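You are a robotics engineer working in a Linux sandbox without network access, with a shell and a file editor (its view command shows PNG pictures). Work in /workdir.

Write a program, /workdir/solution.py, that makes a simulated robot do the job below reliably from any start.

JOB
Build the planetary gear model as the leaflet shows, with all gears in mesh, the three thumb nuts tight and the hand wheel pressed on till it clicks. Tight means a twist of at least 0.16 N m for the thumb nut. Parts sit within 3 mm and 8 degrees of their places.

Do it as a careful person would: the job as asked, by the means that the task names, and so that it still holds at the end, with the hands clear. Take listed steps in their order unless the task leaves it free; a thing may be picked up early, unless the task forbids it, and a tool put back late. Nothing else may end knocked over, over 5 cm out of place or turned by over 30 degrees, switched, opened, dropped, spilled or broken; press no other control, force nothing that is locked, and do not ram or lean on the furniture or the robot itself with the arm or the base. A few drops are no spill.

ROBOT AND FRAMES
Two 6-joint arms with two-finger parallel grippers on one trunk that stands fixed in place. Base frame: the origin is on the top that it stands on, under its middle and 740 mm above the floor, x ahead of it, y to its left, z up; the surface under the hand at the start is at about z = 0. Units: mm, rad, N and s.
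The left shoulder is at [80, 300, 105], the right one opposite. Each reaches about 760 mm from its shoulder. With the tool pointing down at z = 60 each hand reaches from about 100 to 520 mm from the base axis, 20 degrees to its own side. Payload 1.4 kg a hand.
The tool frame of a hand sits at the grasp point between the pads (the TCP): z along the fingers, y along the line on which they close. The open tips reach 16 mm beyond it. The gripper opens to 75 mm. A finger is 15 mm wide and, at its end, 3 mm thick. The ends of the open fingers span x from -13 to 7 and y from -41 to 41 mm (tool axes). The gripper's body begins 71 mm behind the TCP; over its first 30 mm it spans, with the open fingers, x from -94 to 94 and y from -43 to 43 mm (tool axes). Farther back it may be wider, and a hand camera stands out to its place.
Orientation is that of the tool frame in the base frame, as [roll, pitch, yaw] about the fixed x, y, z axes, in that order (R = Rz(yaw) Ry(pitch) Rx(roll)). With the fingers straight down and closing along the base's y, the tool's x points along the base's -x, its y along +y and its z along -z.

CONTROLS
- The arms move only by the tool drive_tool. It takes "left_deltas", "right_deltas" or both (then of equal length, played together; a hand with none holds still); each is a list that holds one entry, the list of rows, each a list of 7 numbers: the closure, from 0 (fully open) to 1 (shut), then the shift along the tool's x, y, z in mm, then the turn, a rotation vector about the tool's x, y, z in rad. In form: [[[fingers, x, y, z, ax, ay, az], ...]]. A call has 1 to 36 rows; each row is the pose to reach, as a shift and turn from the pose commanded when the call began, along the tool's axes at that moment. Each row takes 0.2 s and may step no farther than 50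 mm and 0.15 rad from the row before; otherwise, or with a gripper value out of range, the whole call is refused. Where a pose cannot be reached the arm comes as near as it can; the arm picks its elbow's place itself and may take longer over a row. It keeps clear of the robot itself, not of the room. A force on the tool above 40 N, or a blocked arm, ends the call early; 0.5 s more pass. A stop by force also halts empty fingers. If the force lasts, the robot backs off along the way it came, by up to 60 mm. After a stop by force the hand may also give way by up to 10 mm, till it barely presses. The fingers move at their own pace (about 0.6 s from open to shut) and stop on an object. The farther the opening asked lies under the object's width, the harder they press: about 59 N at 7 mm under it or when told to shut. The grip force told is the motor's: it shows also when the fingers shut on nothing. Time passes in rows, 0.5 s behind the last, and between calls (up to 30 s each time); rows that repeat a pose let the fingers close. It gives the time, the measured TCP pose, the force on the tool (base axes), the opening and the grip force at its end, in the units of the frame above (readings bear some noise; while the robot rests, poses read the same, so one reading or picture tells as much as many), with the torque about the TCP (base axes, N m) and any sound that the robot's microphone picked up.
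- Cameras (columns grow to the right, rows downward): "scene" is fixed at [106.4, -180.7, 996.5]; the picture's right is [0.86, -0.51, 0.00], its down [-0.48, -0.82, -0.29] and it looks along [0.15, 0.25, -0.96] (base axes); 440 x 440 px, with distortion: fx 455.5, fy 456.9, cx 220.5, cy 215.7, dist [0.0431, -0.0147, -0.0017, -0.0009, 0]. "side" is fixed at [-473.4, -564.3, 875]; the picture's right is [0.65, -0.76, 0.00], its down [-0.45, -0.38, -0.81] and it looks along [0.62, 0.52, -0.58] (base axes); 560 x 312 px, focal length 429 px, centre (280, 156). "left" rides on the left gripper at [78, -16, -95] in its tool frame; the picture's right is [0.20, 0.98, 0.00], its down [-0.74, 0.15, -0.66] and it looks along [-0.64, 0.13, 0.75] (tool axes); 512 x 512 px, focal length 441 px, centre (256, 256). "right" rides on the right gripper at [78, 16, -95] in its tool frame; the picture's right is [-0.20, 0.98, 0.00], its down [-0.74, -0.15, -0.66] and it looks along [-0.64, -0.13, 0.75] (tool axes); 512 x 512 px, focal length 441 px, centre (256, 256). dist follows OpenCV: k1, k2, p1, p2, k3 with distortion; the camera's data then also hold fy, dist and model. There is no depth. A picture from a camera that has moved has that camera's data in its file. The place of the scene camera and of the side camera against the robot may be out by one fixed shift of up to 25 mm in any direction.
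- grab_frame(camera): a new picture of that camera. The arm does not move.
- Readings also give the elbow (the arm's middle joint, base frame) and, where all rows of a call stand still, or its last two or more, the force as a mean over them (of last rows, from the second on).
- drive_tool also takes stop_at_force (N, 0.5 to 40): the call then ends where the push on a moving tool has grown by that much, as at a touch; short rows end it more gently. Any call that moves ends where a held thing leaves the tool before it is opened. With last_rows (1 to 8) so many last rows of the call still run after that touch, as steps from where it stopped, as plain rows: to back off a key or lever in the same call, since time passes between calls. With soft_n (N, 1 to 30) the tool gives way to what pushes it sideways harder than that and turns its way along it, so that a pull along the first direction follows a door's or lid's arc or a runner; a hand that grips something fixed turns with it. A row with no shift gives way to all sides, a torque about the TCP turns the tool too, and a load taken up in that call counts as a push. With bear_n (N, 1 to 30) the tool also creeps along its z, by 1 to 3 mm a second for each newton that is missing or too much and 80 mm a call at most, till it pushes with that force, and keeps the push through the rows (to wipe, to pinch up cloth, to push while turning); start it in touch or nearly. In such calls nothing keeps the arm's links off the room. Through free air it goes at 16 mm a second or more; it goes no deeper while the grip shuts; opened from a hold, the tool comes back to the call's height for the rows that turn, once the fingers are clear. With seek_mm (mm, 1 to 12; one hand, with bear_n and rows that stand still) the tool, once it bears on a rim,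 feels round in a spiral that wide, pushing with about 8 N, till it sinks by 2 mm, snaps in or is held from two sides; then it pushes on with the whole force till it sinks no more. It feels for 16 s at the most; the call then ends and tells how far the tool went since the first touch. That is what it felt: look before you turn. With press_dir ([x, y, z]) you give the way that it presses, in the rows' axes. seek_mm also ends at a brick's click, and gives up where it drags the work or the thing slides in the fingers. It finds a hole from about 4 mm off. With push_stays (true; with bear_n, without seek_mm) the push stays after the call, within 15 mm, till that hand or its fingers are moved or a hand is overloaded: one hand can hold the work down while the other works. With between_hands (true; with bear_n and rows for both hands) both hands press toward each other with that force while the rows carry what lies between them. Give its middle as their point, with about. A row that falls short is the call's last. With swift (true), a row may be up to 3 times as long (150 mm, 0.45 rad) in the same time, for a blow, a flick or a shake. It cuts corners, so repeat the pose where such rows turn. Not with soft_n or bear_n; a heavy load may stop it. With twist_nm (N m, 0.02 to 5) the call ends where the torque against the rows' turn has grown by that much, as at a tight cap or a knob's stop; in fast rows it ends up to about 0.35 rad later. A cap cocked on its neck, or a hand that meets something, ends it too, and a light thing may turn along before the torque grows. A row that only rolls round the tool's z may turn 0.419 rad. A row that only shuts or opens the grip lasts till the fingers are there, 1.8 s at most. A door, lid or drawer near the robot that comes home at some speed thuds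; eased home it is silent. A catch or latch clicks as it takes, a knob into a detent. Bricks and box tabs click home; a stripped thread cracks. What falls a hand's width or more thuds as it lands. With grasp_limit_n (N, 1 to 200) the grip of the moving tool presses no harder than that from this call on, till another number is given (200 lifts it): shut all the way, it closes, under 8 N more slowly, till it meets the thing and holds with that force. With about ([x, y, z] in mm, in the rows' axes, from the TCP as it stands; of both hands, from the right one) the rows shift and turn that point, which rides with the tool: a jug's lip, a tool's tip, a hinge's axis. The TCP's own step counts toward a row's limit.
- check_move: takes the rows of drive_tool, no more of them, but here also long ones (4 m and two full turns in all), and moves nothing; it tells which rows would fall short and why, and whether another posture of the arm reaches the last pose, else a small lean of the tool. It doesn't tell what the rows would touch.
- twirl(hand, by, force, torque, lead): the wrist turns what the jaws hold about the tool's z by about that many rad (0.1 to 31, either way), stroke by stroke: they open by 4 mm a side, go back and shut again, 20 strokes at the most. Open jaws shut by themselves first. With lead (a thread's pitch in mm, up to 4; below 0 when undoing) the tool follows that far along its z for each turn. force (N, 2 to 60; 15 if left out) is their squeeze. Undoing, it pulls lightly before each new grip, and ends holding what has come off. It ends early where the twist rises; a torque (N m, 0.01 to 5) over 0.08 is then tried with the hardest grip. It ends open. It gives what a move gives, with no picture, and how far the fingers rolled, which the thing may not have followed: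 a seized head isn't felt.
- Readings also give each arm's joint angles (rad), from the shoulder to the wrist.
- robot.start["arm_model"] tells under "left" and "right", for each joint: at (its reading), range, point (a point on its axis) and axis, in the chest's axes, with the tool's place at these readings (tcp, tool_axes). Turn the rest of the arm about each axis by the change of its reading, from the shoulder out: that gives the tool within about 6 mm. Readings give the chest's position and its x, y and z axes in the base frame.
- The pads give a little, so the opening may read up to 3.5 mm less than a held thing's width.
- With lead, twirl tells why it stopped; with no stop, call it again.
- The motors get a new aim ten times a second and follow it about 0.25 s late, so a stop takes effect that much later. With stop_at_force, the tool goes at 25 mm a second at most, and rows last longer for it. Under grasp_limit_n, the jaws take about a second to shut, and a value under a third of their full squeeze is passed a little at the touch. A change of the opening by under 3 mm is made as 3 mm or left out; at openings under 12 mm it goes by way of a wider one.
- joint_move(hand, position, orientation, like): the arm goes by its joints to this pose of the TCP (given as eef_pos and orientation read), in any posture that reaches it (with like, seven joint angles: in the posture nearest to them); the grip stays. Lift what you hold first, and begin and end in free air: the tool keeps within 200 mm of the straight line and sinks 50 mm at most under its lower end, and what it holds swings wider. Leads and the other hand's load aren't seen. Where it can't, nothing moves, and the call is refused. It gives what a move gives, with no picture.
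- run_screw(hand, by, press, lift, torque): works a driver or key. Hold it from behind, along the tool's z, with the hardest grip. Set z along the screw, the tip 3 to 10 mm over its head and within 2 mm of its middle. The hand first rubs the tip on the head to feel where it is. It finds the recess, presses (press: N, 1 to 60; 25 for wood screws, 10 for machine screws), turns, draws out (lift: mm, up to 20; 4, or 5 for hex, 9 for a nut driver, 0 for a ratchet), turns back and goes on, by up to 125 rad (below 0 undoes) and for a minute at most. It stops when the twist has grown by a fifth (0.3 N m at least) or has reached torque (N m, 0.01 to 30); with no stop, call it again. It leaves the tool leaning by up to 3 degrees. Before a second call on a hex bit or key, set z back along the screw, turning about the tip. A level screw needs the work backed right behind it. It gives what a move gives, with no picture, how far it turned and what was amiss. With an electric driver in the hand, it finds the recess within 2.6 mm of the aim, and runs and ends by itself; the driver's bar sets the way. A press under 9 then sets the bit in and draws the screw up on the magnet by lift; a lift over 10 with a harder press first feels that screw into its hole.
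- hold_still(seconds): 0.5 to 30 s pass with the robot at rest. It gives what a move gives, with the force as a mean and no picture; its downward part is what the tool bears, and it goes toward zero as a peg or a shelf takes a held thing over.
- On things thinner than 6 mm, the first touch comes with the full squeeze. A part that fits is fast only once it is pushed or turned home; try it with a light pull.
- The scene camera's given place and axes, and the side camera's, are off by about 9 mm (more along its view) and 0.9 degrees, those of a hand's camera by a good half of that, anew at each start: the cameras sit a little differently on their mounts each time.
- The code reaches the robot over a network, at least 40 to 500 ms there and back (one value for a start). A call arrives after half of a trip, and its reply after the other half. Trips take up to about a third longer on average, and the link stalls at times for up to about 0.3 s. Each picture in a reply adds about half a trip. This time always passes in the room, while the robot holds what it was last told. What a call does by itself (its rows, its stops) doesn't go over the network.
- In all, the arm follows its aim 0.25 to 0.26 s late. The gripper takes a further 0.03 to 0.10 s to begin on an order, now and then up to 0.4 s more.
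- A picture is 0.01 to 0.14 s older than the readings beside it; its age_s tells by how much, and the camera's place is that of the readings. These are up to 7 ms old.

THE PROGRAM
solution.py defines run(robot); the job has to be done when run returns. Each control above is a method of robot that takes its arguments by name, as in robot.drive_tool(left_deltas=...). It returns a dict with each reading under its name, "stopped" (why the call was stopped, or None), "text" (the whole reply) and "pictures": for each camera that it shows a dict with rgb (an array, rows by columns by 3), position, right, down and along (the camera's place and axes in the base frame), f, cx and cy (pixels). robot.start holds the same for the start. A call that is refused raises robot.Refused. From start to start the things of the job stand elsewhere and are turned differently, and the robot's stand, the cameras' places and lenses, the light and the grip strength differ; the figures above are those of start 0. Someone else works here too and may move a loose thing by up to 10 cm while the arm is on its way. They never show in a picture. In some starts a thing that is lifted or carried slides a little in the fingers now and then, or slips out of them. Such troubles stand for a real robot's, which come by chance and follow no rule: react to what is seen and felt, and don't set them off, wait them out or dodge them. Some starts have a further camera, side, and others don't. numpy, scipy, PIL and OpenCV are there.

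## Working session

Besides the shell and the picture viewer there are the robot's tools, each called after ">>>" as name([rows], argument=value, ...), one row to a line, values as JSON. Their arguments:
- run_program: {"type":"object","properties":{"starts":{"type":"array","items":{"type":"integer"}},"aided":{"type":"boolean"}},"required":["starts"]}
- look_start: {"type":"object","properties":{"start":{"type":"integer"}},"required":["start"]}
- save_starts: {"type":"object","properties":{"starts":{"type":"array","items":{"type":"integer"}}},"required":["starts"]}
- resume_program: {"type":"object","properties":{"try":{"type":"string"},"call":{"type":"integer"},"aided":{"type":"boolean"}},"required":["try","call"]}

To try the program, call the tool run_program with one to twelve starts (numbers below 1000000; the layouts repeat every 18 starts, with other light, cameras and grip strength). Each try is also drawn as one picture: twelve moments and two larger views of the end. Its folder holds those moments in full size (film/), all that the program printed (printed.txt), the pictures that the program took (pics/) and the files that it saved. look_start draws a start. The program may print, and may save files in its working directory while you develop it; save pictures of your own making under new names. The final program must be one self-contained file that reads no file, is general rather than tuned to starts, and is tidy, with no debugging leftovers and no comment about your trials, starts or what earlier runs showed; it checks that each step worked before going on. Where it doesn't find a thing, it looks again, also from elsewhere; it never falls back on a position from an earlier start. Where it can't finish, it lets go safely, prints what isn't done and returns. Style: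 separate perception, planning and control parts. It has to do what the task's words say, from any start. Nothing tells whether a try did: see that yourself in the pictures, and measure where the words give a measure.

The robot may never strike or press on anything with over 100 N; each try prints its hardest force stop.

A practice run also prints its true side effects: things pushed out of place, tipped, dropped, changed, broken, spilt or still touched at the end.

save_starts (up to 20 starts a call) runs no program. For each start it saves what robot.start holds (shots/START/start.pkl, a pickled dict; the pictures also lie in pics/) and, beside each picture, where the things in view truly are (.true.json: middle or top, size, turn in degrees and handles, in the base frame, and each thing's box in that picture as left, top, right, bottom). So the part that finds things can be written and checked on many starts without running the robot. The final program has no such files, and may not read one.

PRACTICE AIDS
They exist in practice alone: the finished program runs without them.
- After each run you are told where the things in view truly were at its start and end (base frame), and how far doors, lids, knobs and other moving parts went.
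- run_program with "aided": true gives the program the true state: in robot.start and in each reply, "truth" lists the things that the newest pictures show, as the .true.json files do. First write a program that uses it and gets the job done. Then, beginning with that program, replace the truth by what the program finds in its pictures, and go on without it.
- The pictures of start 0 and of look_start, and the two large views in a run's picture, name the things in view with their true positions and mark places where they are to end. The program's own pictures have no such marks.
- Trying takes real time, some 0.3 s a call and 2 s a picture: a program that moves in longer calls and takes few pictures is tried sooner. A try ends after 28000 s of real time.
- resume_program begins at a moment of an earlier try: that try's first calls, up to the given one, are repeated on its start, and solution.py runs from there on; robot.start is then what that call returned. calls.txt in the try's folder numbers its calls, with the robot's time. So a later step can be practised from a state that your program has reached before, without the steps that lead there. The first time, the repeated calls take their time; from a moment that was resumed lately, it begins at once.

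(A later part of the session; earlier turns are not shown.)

```bash
cd /workdir && cat src/60*.py src/70*.py
```

```text
# ======================================================================
# Control: moving one hand
# ======================================================================

class Trouble(Exception):
    """A step went wrong. The text says how; `place` is where a part went missing."""

    def __init__(self, text, place=None):
        super().__init__(text)
        self.place = place


class Hand:
    def __init__(self, robot, side):
        self.robot, self.side, self.room = robot, side, Room()
        start = robot.start
        self.linkage = Linkage(start["arm_model"][side], np.array(start["chest position"]))
        self.inward = -1 if side == "left" else 1
        self.u, self.slack, self.jitter = None, np.zeros(6), np.zeros(6)
        self.load, self.clicked = None, False
        self.offsets = [np.zeros(3)]    # how far the poses that come with pictures lie from the readings
        self.note(start)
        self.closure = float(np.clip(1 - self.opening / WIDEST, 0, 1))
        self.arm = ArmModel(self.linkage, side, measure_mount([Picture(start["pictures"][side])], side, self.opening))

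    def note(self, reply, passed=()):
        """Takes in the readings of a reply; `passed` are the joint angles on the way there."""
        key = self.side + "_"
        self.told = np.array(reply[key + "eef_pos"])
        self.reading = pose(Rotation.from_euler("xyz", reply[key + "orientation"]).as_matrix(), self.told + np.median(self.offsets, 0))
        self.opening, self.force = reply[key + "grip_width"], np.array(reply[key + "contact_force"])
        self.torque = np.array(reply[key + "wrist_torque"])
        self.stopped = reply.get("stopped")
        self.clicked |= any(word in str(reply.get("heard")) for word in ("snap", "click"))
        self.fell_short = any("out of reach" in name for name in reply)
        for u in [*passed, self.linkage.angles(self.reading)]:
            if u is not None:
                if self.u is not None:
                    self.slack = np.clip(self.slack + (u - self.u) / ArmModel.PLAY, -1, 1)
                self.u = u
        if self.load and self.opening < 0.6 * self.load.width:
            shape, self.load = self.load.shape, None
            raise Trouble(f"the {shape.name} has slipped from the fingers", self.tool[:3, 3])

    @property
    def tool(self):
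        return self.arm.tool(self.u, self.slack) @ from_twist(self.jitter)

    def drive(self, rows, **options):
        """Plays rows of twists from the commanded pose."""
        rows = [[self.closure, *map(float, row)] for row in rows]
        return self.robot.drive_tool(**{self.side + "_deltas": [rows]}, **options)

    def follow(self, path, **options):
        """Goes through poses, given as they would be read. Tells whether it got to the end."""
        longest = 0.44 if options.get("swift") else 0.148
        while path:
            path = self.straight(self.reading, path[0], 45) + path[1:]
            rows = np.array([to_twist(inverse(self.reading) @ T) for T in path[:36]])
            count = 1 + int(np.cumprod(norm(np.diff(rows[:, 3:], axis=0), axis=1) < longest).sum())
            reply = self.drive(rows[:count], **options)
            self.note(reply, [] if reply.get("stopped") else [self.linkage.angles(T) for T in path[:count - 1]])
            if self.stopped or self.fell_short:
                return False
            path = path[count:]
        return True

    def trace(self, poses, **options):
        """Goes through true poses that lie close together."""
        return self.follow([self.linkage.chain(self.aim(T))[0] for T in poses], **options)

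    def aim(self, T):
        """The joint readings that put the tool at T."""
        T = T @ inverse(from_twist(self.jitter))
        u = self.arm.readings(T, self.slack)
        if u is not None:
            u = self.arm.readings(T, np.clip(self.slack + (u - self.u) / ArmModel.PLAY, -1, 1))
        if self.linkage.margin(u) < -0.01:
            raise Trouble(f"the {self.side} hand cannot reach a pose")
        return u

    def admits(self, T):
        """Whether the hand keeps clear of the robot's own body at a pose that it can reach."""
        if norm(T[:2, 3] - self.linkage.foot[:2]) > 200 and norm(T[:2, 3]) > 230:
            return True
        row = to_twist(inverse(self.reading) @ self.linkage.chain(self.arm.readings(T))[0])
        text = self.robot.check_move(**{self.side + "_deltas": [[[0.0, *map(float, row)]]]})["text"]
        return "robot's body" not in text or "no clear posture" not in text

    def straight(self, start, goal, step):
        move = to_twist(inverse(start) @ goal)
        n = int(max(norm(move[:3]) / step, norm(move[3:]) / 0.12)) + 1
        return [start @ from_twist(move * k / n) for k in range(1, n + 1)]

    def move(self, *goals, step=30.0, **options):
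        """Goes in straight lines through true poses."""
        path = [self.reading]
        for T in goals:
            path += self.straight(path[-1], self.linkage.chain(self.aim(T))[0], step)
        if not self.follow(path[1:], **options) and self.stopped:
            raise Trouble(f"the {self.side} hand was stopped: {self.stopped}")

    def settle(self, goal, within=0.6, tries=3):
        """Comes down onto a true pose. The joints stick, so each try ends with the same descent."""
        if norm(self.tool[:3, 3] - goal[:3, 3]) > 3:
            self.move(goal, step=6)
        for _ in range(tries):
            miss = self.tool[:3, 3] - goal[:3, 3]
            if norm(miss[:2]) < within and abs(miss[2]) < 2 * within:
                break
            self.move(*(shift(*0.3 * miss + z * UP) @ goal for z in (7, 7, 3.5, 0)))

    def way_down(self):
        """The direction, in the axes of the rows, in which the tool truly goes straight down."""
        way = (inverse(self.reading) @ self.linkage.chain(self.aim(shift(z=-20) @ self.tool))[0])[:3, 3]
        return [float(x) for x in way / norm(way)]

    def press(self, force, seconds):
        """Goes straight down until it pushes with this force."""
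        self.note(self.drive(np.zeros((int(np.clip(5 * seconds, 5, 36)), 6)), bear_n=force, press_dir=self.way_down()))

    def rise(self, by):
        """Goes straight up by this much, or as far as the arm can."""
        here = self.tool
        for z in np.arange(by, 4, -5):
            if self.linkage.margin(self.arm.readings(shift(z=z) @ here)) > 0.02:
                return self.move(shift(z=min(z, 10)) @ here, shift(z=z) @ here, step=12)

    def swing(self, start, goal):
        """A way between two joint readings along which the tool's height changes evenly."""
        ends = [self.linkage.chain(u)[0] for u in (start, goal)]
        for n in itertools.count(1):
            path = [self.linkage.chain(start + (goal - start) * s)[0] for s in np.linspace(0, 1, n + 1)]
            for T, z in zip(path, np.linspace(ends[0][2, 3], ends[1][2, 3], n + 1)):
                T[2, 3] = z
            steps = np.array([to_twist(inverse(a) @ b) for a, b in zip(path, path[1:])])
            if norm(steps[:, :3], axis=1).max() < 45 and norm(steps[:, 3:], axis=1).max() < 0.125:
                return path[1:]

    def underside(self):
        """The lowest points of the fingers and of their load."""
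        points = np.array([(x, y, TIP) for x in (-7, 7) for y in (-41, 41)])
        if self.load:
            points = np.r_[points, apply(self.load.pose, arc(self.load.shape.radius, 0, self.load.shape.radius / 2)[:, :3])]
        return points

    def lowest(self, T):
        return apply(T, self.underside())[:, 2].min()

    def aloft(self, T):
        """A pose above T that is clear of everything, drawn in or leaned out as far as the arm needs."""
        T = shift(y=-self.room.overlap(T[:3, 3], max(75, norm(self.underside(), axis=1).max() + 5))) @ T
        out = bearing_of(T[:3, 3] - self.linkage.foot)
        changes = itertools.product(range(-90, 150, 10), np.arange(0, 0.8, 0.1))
        for back, lean in sorted(changes, key=lambda c: abs(c[0]) + 200 * c[1]):
            above = pose(rz(out) @ ry(-lean) @ rz(-out) @ T[:3, :3], T[:3, 3] - back * ray(out))
            above[2, 3] += max(0.0, CLEAR - self.lowest(above))
            roomy = norm(above[:2, 3] - self.linkage.foot[:2]) > 140
            if roomy and self.linkage.margin(self.arm.readings(above)) > 0.015 and self.admits(above):
                return above
        raise Trouble(f"the {self.side} hand cannot rise from a pose")

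    def drawn_in(self, u, reach):
        """Joint readings like these, with the tool no farther than this from the arm's foot."""
        if norm(self.linkage.chain(u)[0][:2, 3] - self.linkage.foot[:2]) <= reach:
            return u
        return np.r_[self.aim(self.post(reach, self.inward * np.degrees(u[0])))[:5], u[5]]

    def squeeze(self, path):
        """How much nearer to the furniture a way comes than it should."""
        points = np.r_[OPEN_HAND, self.underside()]
        clouds = [apply(self.arm.tool(u, 0.0), points) for u in map(self.linkage.angles, path) if u is not None]
        gaps = [self.room.gap(a + (b - a) * s) for a, b in zip(clouds, clouds[1:]) for s in np.linspace(0, 1, 4)] or [0.0]
        return min(12, gaps[0], gaps[-1]) - min(gaps)

    def route(self, start, goal, attempt):
        """A swing between two joint readings, drawn in as far as it takes to pass the furniture, and more on later attempts."""
        routes = []
        for reach in (np.inf, 220, 170, 170 if self.load else 120)[attempt + bool(attempt):]:
            ends = [start, self.drawn_in(start, reach), self.drawn_in(goal, reach), goal]
            path = [T for a, b in zip(ends, ends[1:]) if a is not b for T in self.swing(a, b)]
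            routes.append((self.squeeze([self.linkage.chain(start)[0], *path]), path))
            if routes[-1][0] < 1:
                break
        return min(routes, key=lambda route: route[0])[1]

    def travel(self, goal, within=8.0):
        """Rises, swings over, and comes down to a true pose."""
        for attempt in range(3):
            here, path = self.tool, [self.reading]
            self.jitter = np.zeros(6)
            if self.lowest(here) < CLEAR - 5:
                path += self.straight(path[-1], self.linkage.chain(self.aim(self.aloft(here)))[0], 35)
            low = self.lowest(goal) < CLEAR
            path += self.route(self.linkage.angles(path[-1]), self.aim(self.aloft(goal) if low else goal), attempt)
            if low:
                path += self.straight(path[-1], self.linkage.chain(self.aim(goal))[0], 20)
            if self.follow(path[1:]) or not self.stopped and norm(self.tool[:3, 3] - goal[:3, 3]) < within:
                return
            if self.stopped:
                break
        raise Trouble(f"the {self.side} hand was stopped on its way: {self.stopped or 'out of reach'}")

    def grip(self, opening, force=200):
        self.closure = float(np.clip(1 - opening / WIDEST, 0, 1))
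        self.note(self.drive([np.zeros(6)], grasp_limit_n=force))

    def let_go(self, spare=8.0):
        self.load = None
        self.grip(self.opening + spare)

    def feel(self):
        self.note(self.robot.hold_still(seconds=0.6))

    def frame(self):
        return self.robot.grab_frame(camera=self.side)["pictures"][self.side]

    def view(self):
        picture = Picture(self.frame(), self.arm.balance)
        picture.mask_gripper(self.arm.mount, self.opening)
        reading = picture.reported @ inverse(nominal_mount(self.side))
        self.offsets = self.offsets[-8:] + [reading[:3, 3] - self.told]
        u = self.linkage.angles(reading)
        if u is not None:
            self.u, self.reading = u, reading
        return View(self.arm, self.u, self.slack, picture)

    def carried(self, view):
        """The part in the fingers, if any, as a list of (shape, pose)."""
        return [(self.load.shape, view.tool @ self.load.pose)] if self.load else []

    def post(self, reach, angle):
        """A pose high above the table, at this distance from the arm's foot and this angle toward the other arm."""
        heading = self.inward * np.radians(angle)
        for height, lean in ((140, 0), (125, 0), (112, 0), (112, 0.1), (112, 0.2)):
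            T = pose(tool_axes(heading, lean), (*(self.linkage.foot + reach * ray(heading))[:2], height))
            T[2, 3] += max(0.0, CLEAR - self.lowest(T))
            if self.linkage.margin(self.arm.readings(T)) > 0.07:
                break
        return T

    def can_go(self, T):
        roomy = self.room.gap(apply(T, OPEN_HAND)) > 10 and T[1, 3] * self.inward < 135
        return roomy and self.linkage.margin(self.arm.readings(T)) > 0.06

    def lookout(self, point, turn=0.0, lean=0.0, roll=0.0, distance=90.0):
        """A pose, high above the table, from which the camera sees a point."""
        heading = bearing_of(point - self.linkage.foot)
        for back, more in sorted(itertools.product(range(-60, 250, 10), (0, 0.1, 0.2)), key=lambda c: abs(c[0]) + 550 * c[1]):
            R = rz(heading) @ ry(-more) @ tool_axes(turn, lean, roll)
            T = pose(R, point - R @ (-45, 0, distance) - back * ray(heading + turn / 2))
            T[2, 3] = max(T[2, 3], 115)
            if self.can_go(T) and norm(T[:2, 3] - self.linkage.foot[:2]) > 100:
                return T
        return None

    def park(self):
        if norm(self.tool[:3, 3] - self.post(170, -5)[:3, 3]) > 40:
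            self.travel(self.post(170, -5), within=30)


# ======================================================================
# Control: looking for things
# ======================================================================

class Scout:
    """Moves the hand cameras about to calibrate the arms and to find the parts."""

    FIND = ((200, 25), (200, 55), (300, 45), (300, 20), (120, 60), (200, 0), (330, 60), (260, 70), (330, 75))
    BASE_VIEWS = ((0, 0, 0, 90), (1.0, 0, 0, 90), (-1.0, 0, 0, 90), (-0.5, 0.3, 0.3, 130), (0.5, 0.3, -0.3, 130), (0, 0.35, 0, 170))
    SWEEP = ((340, 50), (340, 25), (340, 0), (320, -20), (220, -35), (220, 0), (220, 72), (120, 105), (120, 55), (120, 5), (120, -45))
    SPOTS = [np.array([x, y, 0.0]) for x in (110, 250, 390) for y in range(-520, 640, 145)]

    def __init__(self, scene, hands, steps):
        self.scene, self.hands, self.steps = scene, hands, steps
        self.swept = []         # the hands that have looked over their side of the table

    def call(self, hand):
        """Has the other hand make room for this one."""
        for other in self.hands:
            if other is not hand:
                other.park()

    def nearest(self, point):
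        hand = min(self.hands, key=lambda h: norm(point[:2] - h.linkage.foot[:2]))
        self.call(hand)
        return hand

    def needed(self, shape):
        return sum(step.shape is shape and step.placed is None for step in self.steps)

    def lacking(self):
        found = [t.shape for t in self.scene.parts if trust(t) > 0.25 and self.scene.missed(t) < 2]
        return {shape for shape in LOOKS if found.count(shape) < self.needed(shape)}

    def look(self, hand, parts=None, shaded=None):
        """Takes a picture and brings the map up to date with it."""
        view = hand.view()
        self.scene.observe(view, hand.carried(view), parts, shaded)
        hand.jitter = view.jitter
        return view

    def watch(self, hand):
        """Takes a picture in which the base should be seen where it is believed to be."""
        view, scene = self.look(hand, []), self.scene
        score = scene.base.scores.get(view.number, 1.0)
        if scene.base not in view.fits and score < 0.35 and not scene.refind_base(view, hand.carried(view)) and score < 0.2:
            raise Trouble("the base is not where it was")
        hand.jitter = view.jitter
        return view

    def visit(self, hand, T):
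        """Looks from a pose, if the hand can go there."""
        if T is None or not hand.can_go(T):
            return None
        hand.travel(T, within=np.inf)
        view = self.look(hand)
        view.picture.forget()
        return view

    def measure_camera(self, hand):
        """Measures the camera's place on the hand from the fingers, seen against several backgrounds."""
        pictures = []
        for reach, angle in ((220, 10), (130, 40), (130, 5), (200, 25)):
            hand.travel(hand.post(reach, angle), within=np.inf)
            pictures.append(Picture(hand.frame()))
        hand.arm.seen_mount = measure_mount(pictures, hand.side, hand.opening)
        hand.arm.set(hand.arm.x)

    def calibrate(self, hand):
        """Measures an arm's errors from views of the base. Tells whether it has found the base."""
        scene = self.scene
        self.call(hand)
        if not any(view.arm is hand.arm for view in scene.map.views):
            self.measure_camera(hand)
        places = [hand.lookout(scene.base.position, *view) for view in self.BASE_VIEWS] if scene.base else []
        for T in places + [hand.post(*place) for place in self.FIND]:
            if hand.arm not in scene.greys:
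                self.visit(hand, T)
        for view in self.BASE_VIEWS if hand.arm in scene.greys else ():
            self.visit(hand, hand.lookout(scene.base.position, *view))
        return hand.arm in scene.greys

    def sweep(self, hand):
        scene = self.scene
        if hand.side == "left":
            for turn in (0.0, 0.5):
                self.visit(hand, hand.lookout(scene.room.bench[:3, 3] * (1, 1, 0) - (50, 50, 0), turn))
            scene.room.find_bench(scene.map.views[-2:])
        for reach, angle in self.SWEEP:
            self.visit(hand, hand.post(reach, angle))
        self.swept.append(hand)

    def survey(self):
        scene = self.scene
        for hand in self.hands * 2:
            if hand not in self.swept and self.calibrate(hand):
                self.sweep(hand)
        if len(self.swept) < len(self.hands):
            raise Trouble("a hand's camera does not find the base")
        for view in scene.map.views:
            if view.arm in scene.greys:
                view.picture.balance = view.arm.balance
                scene.observe(view)
                scene.explore(view, LOOKS)
                view.picture.forget()
        scene.weed()
        scene.settle()
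        self.confirm([t for t in scene.parts if trust(t) < 0.6 or tilt_of(t.pose) > 0.3])
        self.search()

    def confirm(self, things):
        """Looks at doubtful parts from two more sides, and from a third if they may have fallen over."""
        for thing in things:
            hand = self.nearest(thing.position)
            views = [self.visit(hand, hand.lookout(thing.position, turn)) for turn in (0.7, -0.7)]
            if thing.level is None or trust(thing) < 0.3:
                views.append(self.visit(hand, hand.lookout(thing.position, lean=-0.15, distance=75)))
                self.scene.reorient(thing, [view for view in views if view])
        self.scene.weed()
        self.scene.settle()

    def search(self, near=None, turns=(0.0,)):
        """Looks round a point, and then all over the table, until no part is lacking."""
        scene = self.scene
        if near is None:
            coverage = scene.floor.coverage()
            spots = sorted(self.SPOTS, key=lambda spot: scene.floor.at(coverage, spot))
        else:
            near = near * (1, 1, 0)
            spots = [near, *(near + 80 * ray(k * PI / 2) for k in range(4)), *sorted(self.SPOTS, key=lambda spot: norm(spot - near))]
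        for turn, spot in itertools.product(turns, spots):
            shapes, known = self.lacking(), scene.parts
            if not shapes:
                return
            hand = self.nearest(spot)
            view = self.visit(hand, hand.lookout(spot, turn))
            if view:
                for raised in (0, 22, 40) if norm(spot - scene.base.position) < 170 else (0,):
                    scene.explore(view, shapes, raised, tumbled=True)
                self.confirm([t for t in scene.parts if t not in known])

    def base_views(self, hand):
        """Views of the base from one side after another. If it has been moved, it is found again."""
        found = False
        for k in range(len(self.BASE_VIEWS) + len(self.FIND)):
            wide = k - len(self.BASE_VIEWS)
            T = hand.lookout(self.scene.base.position, *self.BASE_VIEWS[k]) if wide < 0 else hand.post(*self.FIND[wide])
            view = self.visit(hand, T)
            if view and (self.scene.base in view.fits or self.scene.refind_base(view, hand.carried(view), anywhere=True)):
                found = True
                yield view
        if not found:
            raise Trouble("the base is not to be found")
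```

```bash
cd /workdir && cat src/80*.py
```

```text
# ======================================================================
# Control: taking parts and putting them on
# ======================================================================

class Fitter:
    PITCH = 1.25            # of the posts' thread
    TWIST = 0.23            # N m with which a nut is tightened, over what it takes to run it down

    def __init__(self, scene, scout, planner):
        self.scene, self.scout, self.planner = scene, scout, planner

    def close_on(self, plan, shape, T):
        """Lowers the open fingers round a part at T and shuts them."""
        hand, grasp = plan.hand, plan.grasp
        hand.move(T @ grasp, step=4)
        short = (inverse(T) @ hand.tool - grasp)[:3, 3] @ plan.approach(shape, T)[0]
        if short > 4.5:
            raise Trouble(f"the fingers do not get down round the {shape.name}", T[:3, 3])
        if short > 0.8:
            hand.move(T @ grasp)
        miss = to_twist(inverse(hand.tool) @ T @ grasp)
        expected = from_twist(miss * (1, 0, 1, 0, 1, 0)) @ inverse(grasp)
        hand.grip(0)
        if abs(hand.opening + 1.5 - GRIPS[shape][0]) > 3:
            hand.grip(max(hand.opening + 6, opening_for(shape, 10)))
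            raise Trouble(f"the fingers have not closed on the {shape.name}", T[:3, 3])
        hand.load = Load(shape, expected, expected, hand.opening)

    def clear_off(self, hand, least=0.0):
        """Goes straight up, by at least this much, until the hand and its load are above the posts."""
        over_base = norm(hand.tool[:2, 3] - self.scene.base.position[:2]) < 110
        hand.rise(max(least, (Base.levels[0] + Base.post_top + 14 if over_base else 40) - hand.lowest(hand.tool)))

    def take(self, plan, thing):
        hand, shape, scene = plan.hand, thing.shape, self.scene
        self.scout.call(hand)
        hand.closure = 0.0
        way, length = plan.approach(shape, thing.pose)
        hand.travel(shift(z=25) @ thing.pose @ shift(*20 * way) @ plan.grasp)
        thing = scene.renew(thing, (3, 3, 3, 0.05, 0.05, 0.1))
        try:
            for k in range(2):
                if thing not in self.scout.look(hand, shaded=thing).fits:
                    raise Trouble(f"the {shape.name} is not where it was seen", thing.position)
                if k:
                    hand.grip(opening_for(shape, 10))
                hand.settle(thing.pose @ shift(*(length + 7 - 3 * k) * way) @ plan.grasp, tries=2 * k, within=1.0)
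            self.close_on(plan, shape, thing.pose)
        except Trouble:
            scene.misses.append(thing.position)
            raise
        finally:
            scene.map.remove(thing)
        self.clear_off(hand, 40)

    def set_down(self, plan):
        hand, shape = plan.hand, plan.hand.load.shape
        hand.travel(shift(z=20) @ plan.goal @ inverse(hand.load.pose))
        self.scene.fit_held(self.scout.look(hand), hand.load)
        for z in (6, -1.5):
            hand.move(shift(z=z) @ plan.goal @ inverse(hand.load.pose), step=5)
        T = hand.tool @ hand.load.pose
        hand.let_go()
        self.clear_off(hand, 35)
        if tilt_of(T) < 0.15:
            self.scene.note_part(shape, pose(rz(yaw_of(T)), T[:3, 3] * (1, 1, 0)))
        else:
            hand.grip(WIDEST)
            self.scout.search(T[:3, 3])

    def sight(self, hand, seat):
        """Measures the base, the part in the hand and the gears it must mesh with. Gives the seat, turned to suit these."""
        view, shape = self.scout.watch(hand), hand.load.shape
        self.scene.fit_held(view, hand.load)
        if shape in (PLANET, RING):
            seated = [on for _, on in self.scene.fit_gears(view, hand.carried(view))]
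            if shape is RING and not all(seated):
                raise Trouble("a planet gear seems to be off its seat")
        return meshed(shape, seat, self.scene.model.mounted)

    def over(self, hand, seat, height):
        """The tool's pose that holds its part over a seat, this high above the slate."""
        return self.scene.base.pose @ shift(z=height - seat[2, 3]) @ seat @ inverse(hand.load.pose)

    def height(self, hand):
        return (inverse(self.scene.base.pose) @ hand.tool @ hand.load.pose)[2, 3]

    def align(self, hand, step, seat, aside):
        """Brings the part in the hand just over its pin, or a little aside of it, until a picture shows it there."""
        for k in range(5):
            within = step.within * (1 + k / 8)
            hand.settle(self.over(hand, aside @ seat, step.entry + 3), 0.8 * within)
            seat = self.sight(hand, seat)
            miss = to_twist(inverse(self.scene.base.pose @ aside @ seat) @ hand.tool @ hand.load.pose)
            if norm(miss[:2]) < within and abs(miss[5]) * step.shape.radius * bool(step.shape.period) < 1.5 * within:
                break
        return seat

    def push(self, hand, step):
        """Pushes the part in the hand down for as long as it goes. Gives the height at which it ends."""
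        height, hand.clicked = self.height(hand), False
        for _ in range(5):
            before = height
            hand.press(step.force, 2 + max(0.0, height - step.rest) / min(14, 1.3 * step.force))
            if step.push_fit:
                hand.press(3, 1.6)
            height = self.height(hand)
            step.clicked |= hand.clicked
            if height < step.rest + 1.5 or height > before - 3 or not step.push_fit and height > step.entry - 8:
                break
        return height

    def leave(self, hand, step, seat, height):
        """Lets go of a part on its pin, and looks how it sits."""
        shape, scene = step.shape, self.scene
        step.placed = shift(z=max(0.0, height - seat[2, 3])) @ seat
        hand.let_go()
        self.clear_off(hand, shape.height + shape.crank - GRIPS[shape][1] + 10)
        view = self.scout.watch(hand)
        found = scene.find_on_pin(view, shape, seat, step.entry)
        step.placed = step.placed if found is None else found
        scene.fit_gears(view, [(shape, scene.base.pose @ step.placed)])

    def mount(self, step, plan):
        hand, scene = plan.hand, self.scene
        seat = pose(rz(yaw_of(inverse(scene.base.pose) @ plan.goal)), step.at)
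        hand.travel(self.over(hand, seat, max(65, step.entry + 12)))
        scene.renew(scene.base, (1, 1, 5, 0.05, 0.05, 0.01))
        seat = self.sight(hand, seat)
        hand.move(self.over(hand, seat, max(59, step.entry + 9)), self.over(hand, seat, step.entry + 9), step=8)
        for attempt in range(7):
            seat = self.align(hand, step, seat, shift(*0.6 * (attempt > 1) * ray(2.4 * attempt)))
            height = self.push(hand, step)
            if height < step.caught:
                return self.leave(hand, step, seat, height)
            hand.move(*(self.over(hand, seat, step.entry + z) for z in (16, 16, 12, 9)), step=8)
        raise Trouble(f"the {step.name} does not go on")

    def press_again(self, step):
        """Takes hold of a part that stands too high on its pin, and pushes it once more."""
        scene, shape = self.scene, step.shape
        plan = self.planner.regrip(shape, scene.base.pose @ step.placed, step.avoid)
        if not plan:
            raise Trouble(f"no hand can get at the {step.name}")
        hand = plan.hand
        self.scout.call(hand)
        hand.grip(opening_for(shape, 9))
        hand.travel(scene.base.pose @ shift(z=max(15, 62 - step.placed[2, 3])) @ step.placed @ plan.grasp)
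        self.scout.watch(hand)
        hand.settle(scene.base.pose @ shift(z=shape.height - GRIPS[shape][1] + 4) @ step.placed @ plan.grasp, 1.0, 2)
        self.close_on(plan, shape, scene.base.pose @ step.placed)
        self.leave(hand, step, pose(step.placed[:3, :3], step.at), self.push(hand, step))

    def nut_place(self, step):
        return apply(self.scene.base.pose, step.placed[:3, 3])

    def look_at_nut(self, hand, step):
        self.scene.renew(self.scene.base, (1.5, 1.5, 1, 0.01, 0.01, 0.02))
        T, fit = self.scene.fit_mounted(self.scout.watch(hand), NUT, step.placed, lift=1.5)
        if fit.score > 0.35:
            step.placed[2, 3] = T[2, 3]

    def turn_nut(self, hand, step, angles, **options):
        """Turns the shut hand clockwise about the post through these angles. Gives how far it has turned."""
        axis, start = shift(*self.nut_place(step)), hand.tool
        hand.trace([axis @ pose(rz(-a), -a * self.PITCH / 2 / PI * UP) @ inverse(axis) @ start for a in angles], **options)
        return (0.1 - yaw_of(hand.tool @ inverse(start))) % (2 * PI) - 0.1

    def snug(self, hand, step, running, most):
        """Turns a nut on in small steps with the hardest grip, until the wrist bears the twist asked for."""
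        hand.grip(0)
        turned, twists = 0.0, [0.0]
        while turned < most and len(twists) < 30 and min(twists[-2:]) < self.TWIST:
            turned += self.turn_nut(hand, step, [0.05] * 3)
            twists.append(hand.torque[2] - running)
        return turned, min(twists[-2:]) >= self.TWIST or np.median(twists[-7:]) > 0.8 * self.TWIST

    def tighten(self, step):
        """Runs a nut down stroke by stroke, and tightens it."""
        hand, headings = self.planner.stroke(self.nut_place(step))
        if not hand:
            raise Trouble(f"no hand can turn the {step.name}")
        self.scout.call(hand)
        turns = headings[0] - headings
        turned, frictions, heights, stiff = turns[len(turns) // 2], [], [], False
        hand.grip(opening_for(NUT, 9))
        hand.travel(on_nut(self.nut_place(step) + 20 * UP, headings[0] - turned))
        self.look_at_nut(hand, step)
        hand.move(on_nut(self.nut_place(step), headings[0] - turned), step=8)
        for stroke in range(int(110 / turns[-1])):
            back = np.linspace(turned, 0, int(abs(turned) / 0.36) + 2)
            if not hand.trace([on_nut(self.nut_place(step), headings[0] - a) for a in [*back, 0]], swift=True) and hand.stopped:
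                raise Trouble(f"the {hand.side} hand was stopped: {hand.stopped}")
            if stroke % 3 == 0 or step.placed[2, 3] < step.at[2] + 0.5:
                self.look_at_nut(hand, step)
                heights.append(step.placed[2, 3])
            hand.settle(on_nut(self.nut_place(step), headings[0]), 1.4, 1)
            stalled = len(heights) > 1 and heights[-1] > heights[-2] - 0.08 * turns[-1]
            down = step.placed[2, 3] < step.at[2] + 2.2
            tight = False
            if stiff or stalled and down:
                turned, tight = self.snug(hand, step, np.clip(np.median(frictions or [0.06]), 0.03, 0.15), min(1.0, turns[-1]))
                stiff, heights = False, heights[-1:]
            else:
                hand.grip(0, force=25)
                if abs(hand.opening + 1 - GRIPS[NUT][0]) > 3:
                    raise Trouble(f"the fingers have not closed on the {step.name}")
                pressing = dict(bear_n=5, press_dir=hand.way_down()) if stalled else {}
                turned = self.turn_nut(hand, step, turns[1:], twist_nm=0.12, **pressing)
                stiff = bool(hand.stopped)
                frictions += [hand.torque[2]] * (not stiff)
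            step.placed[2, 3] = max(step.at[2], step.placed[2, 3] - turned * self.PITCH / 2 / PI)
            hand.grip(opening_for(NUT, 9))
            if tight:
                self.clear_off(hand)
                if not down:
                    raise Trouble(f"the {step.name} jams on its thread")
                return
        raise Trouble(f"the {step.name} does not get tight")


# ======================================================================
# Control: the job, step by step
# ======================================================================

class Job:
    PATIENCE = 8            # troubles that one step may have

    def __init__(self, robot):
        self.hands = [Hand(robot, side) for side in ("left", "right")]
        self.scene = Scene(hand.arm for hand in self.hands)
        for hand in self.hands:
            hand.room = self.scene.room
        self.steps, self.done = leaflet(), []
        self.scout = Scout(self.scene, self.hands, self.steps)
        self.planner = Planner(self.scene, self.hands)
        self.fitter = Fitter(self.scene, self.scout, self.planner)
        self.errors = (Trouble, robot.Refused, np.linalg.LinAlgError)

    def choose(self, step):
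        """The plan for a step, and the part to take for it. One that has fallen on the base goes first."""
        def cost(plan, thing):
            return plan.cost + 3 * scene.missed(thing) - 20 * (norm(thing.position[:2] - scene.base.position[:2]) < Base.radius)

        scene = self.scene
        things = sorted((t for t in scene.parts if t.shape is step.shape), key=lambda t: scene.missed(t) - trust(t))
        seat = scene.base.pose @ meshed(step.shape, shift(*step.at), scene.model.mounted)
        if not things:
            raise Trouble(f"no {step.shape.name} is to be seen")
        for avoid in (step.avoid, []):
            plans = [(self.planner.plan(step, seat, thing, avoid), thing) for thing in things[:self.scout.needed(step.shape)]]
            if any(plan for plan, _ in plans):
                return min(((plan, thing) for plan, thing in plans if plan), key=lambda item: cost(*item))
        raise Trouble(f"no {step.shape.name} is within reach")

    def bring(self, step):
        """Puts a step's part on its pin, by way of the other hand if need be."""
        for _ in range(5):
            self.scene.map.fold()
            plan, thing = self.choose(step)
            step.avoid.append((plan.hand.side, thing.pose @ plan.grasp))
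            self.fitter.take(plan, thing)
            if not plan.relay:
                self.fitter.mount(step, plan)
            else:
                self.fitter.set_down(plan)
            step.avoid.pop()
            if not plan.relay:
                return
        raise Trouble(f"the {step.name} cannot be brought to the base")

    def advance(self, step):
        """Does what a step needs next."""
        if step.placed is None:
            return self.bring(step)
        excess = step.placed[2, 3] - step.rest
        silent = step.shape is WHEEL and not step.clicked
        if (excess > (2.2 if step.shape is NUT else 1.2) or silent) and step.presses < 2 + step.push_fit:
            step.presses += 1
            return self.fitter.press_again(step)
        if excess > 2.5 and step.shape is not NUT:
            step.presses = 0
            if not step.push_fit:
                self.scene.note_part(step.shape, self.scene.base.pose @ step.placed)
                step.placed = None
            raise Trouble(f"the {step.name} does not go down to its seat")
        if silent:
            print("The hand wheel is down on its shaft, but no click was heard.")
        if step.shape is NUT:
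            self.fitter.tighten(step)
        self.scene.model.mounted.append((step.shape, pose(step.placed[:3, :3], step.at)))
        self.done.append(self.steps.pop(0))
        if step.shape is RING:
            self.check_planets()

    def check_planets(self):
        """Looks whether the ring has tipped a planet gear, and if so puts its step back on the list."""
        votes = {k: [] for k, step in enumerate(self.done) if step.shape is PLANET}
        for view in itertools.islice(self.scout.base_views(self.scout.nearest(self.scene.base.position)), 3):
            for k, seated in self.scene.fit_gears(view):
                votes[k].append(seated)
            if all(any(seated) for seated in votes.values()):
                return
        for k in sorted((k for k, seated in votes.items() if seated and not any(seated)), reverse=True):
            step = self.done.pop(k)
            step.placed, step.presses = shift(z=2) @ self.scene.model.mounted.pop(k)[1], 0
            step.troubles += 1
            self.steps.insert(0, step)

    def get_clear(self, step):
        """Brings the hands up from their work. A part that is caught on its pin is left there."""
        for hand in self.hands:
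            hand.feel()
            if hand.load:
                T = inverse(self.scene.base.pose) @ hand.tool @ hand.load.pose
                if norm(T[:2, 3] - step.at[:2]) < 4 and T[2, 3] < step.caught:
                    step.placed = pose(rz(yaw_of(T)), (*step.at[:2], max(T[2, 3], step.at[2])))
                    hand.let_go()
            elif hand.closure == 1 and hand.opening > 5:
                hand.let_go()
            self.fitter.clear_off(hand)

    def recover(self, step, place):
        """After a trouble: frees the hands, and finds out anew where the base and the parts are."""
        self.get_clear(step)
        hand = next((hand for hand in self.hands if hand.load), None)
        if hand:
            next(self.scout.base_views(hand))
            self.fitter.set_down(self.planner.put_aside(hand))
        for hand in self.hands:
            hand.grip(WIDEST)
        if place is None or norm(place - self.scene.base.position) < 150:
            self.check_pin(step)
        if step.shape is RING:
            self.check_planets()
        urgent = step.placed is None and not any(t.shape is step.shape and not self.scene.missed(t) for t in self.scene.parts)
        self.scout.search(place, (0.0, 0.8, -0.8) if urgent else (0.0,))

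    def check_pin(self, step):
        """Looks whether a step's part is on its pin."""
        found, sure = [], step.placed is not None
        for view in itertools.islice(self.scout.base_views(self.scout.nearest(self.scene.base.position)), 3):
            if not sure and step.shape not in self.scout.lacking():
                return
            found.append(self.scene.find_on_pin(view, step.shape, shift(*step.at), step.entry))
        found = [T for T in found if T is not None]
        if len(found) > 1:
            step.placed = sorted(found, key=lambda T: T[2, 3])[len(found) // 2]

    def survey(self):
        for _ in range(3):
            try:
                return self.scout.survey()
            except self.errors as error:
                print(f"looking round: {error}")
        raise Trouble("the table cannot be surveyed")

    def build(self):
        trouble = None
        while self.steps:
            step = self.steps[0]
            try:
                if trouble:
                    self.recover(step, getattr(trouble, "place", None))
                    trouble = None
                else:
                    self.advance(step)
            except self.errors as error:
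                print(f"{step.name}: {error}")
                trouble, step.troubles = error, step.troubles + 1
            if step.troubles > self.PATIENCE:
                raise Trouble(f"the {step.name} has gone wrong too often")

    def stand_back(self):
        """Puts down what the hands hold, and takes them clear of the work."""
        if self.steps and self.scene.base:
            with contextlib.suppress(*self.errors):
                self.get_clear(self.steps[0])
        for hand in self.hands:
            with contextlib.suppress(*self.errors):
                if hand.load:
                    self.fitter.set_down(self.planner.put_aside(hand))
            with contextlib.suppress(*self.errors):
                hand.park()


def run(robot):
    job = Job(robot)
    try:
        job.survey()
        job.build()
    except job.errors as error:
        print(f"Stopped: {error}.")
    job.stand_back()
    print("Not done: " + ", ".join(step.name for step in job.steps) + "." if job.steps else "The gear model is built.")
```

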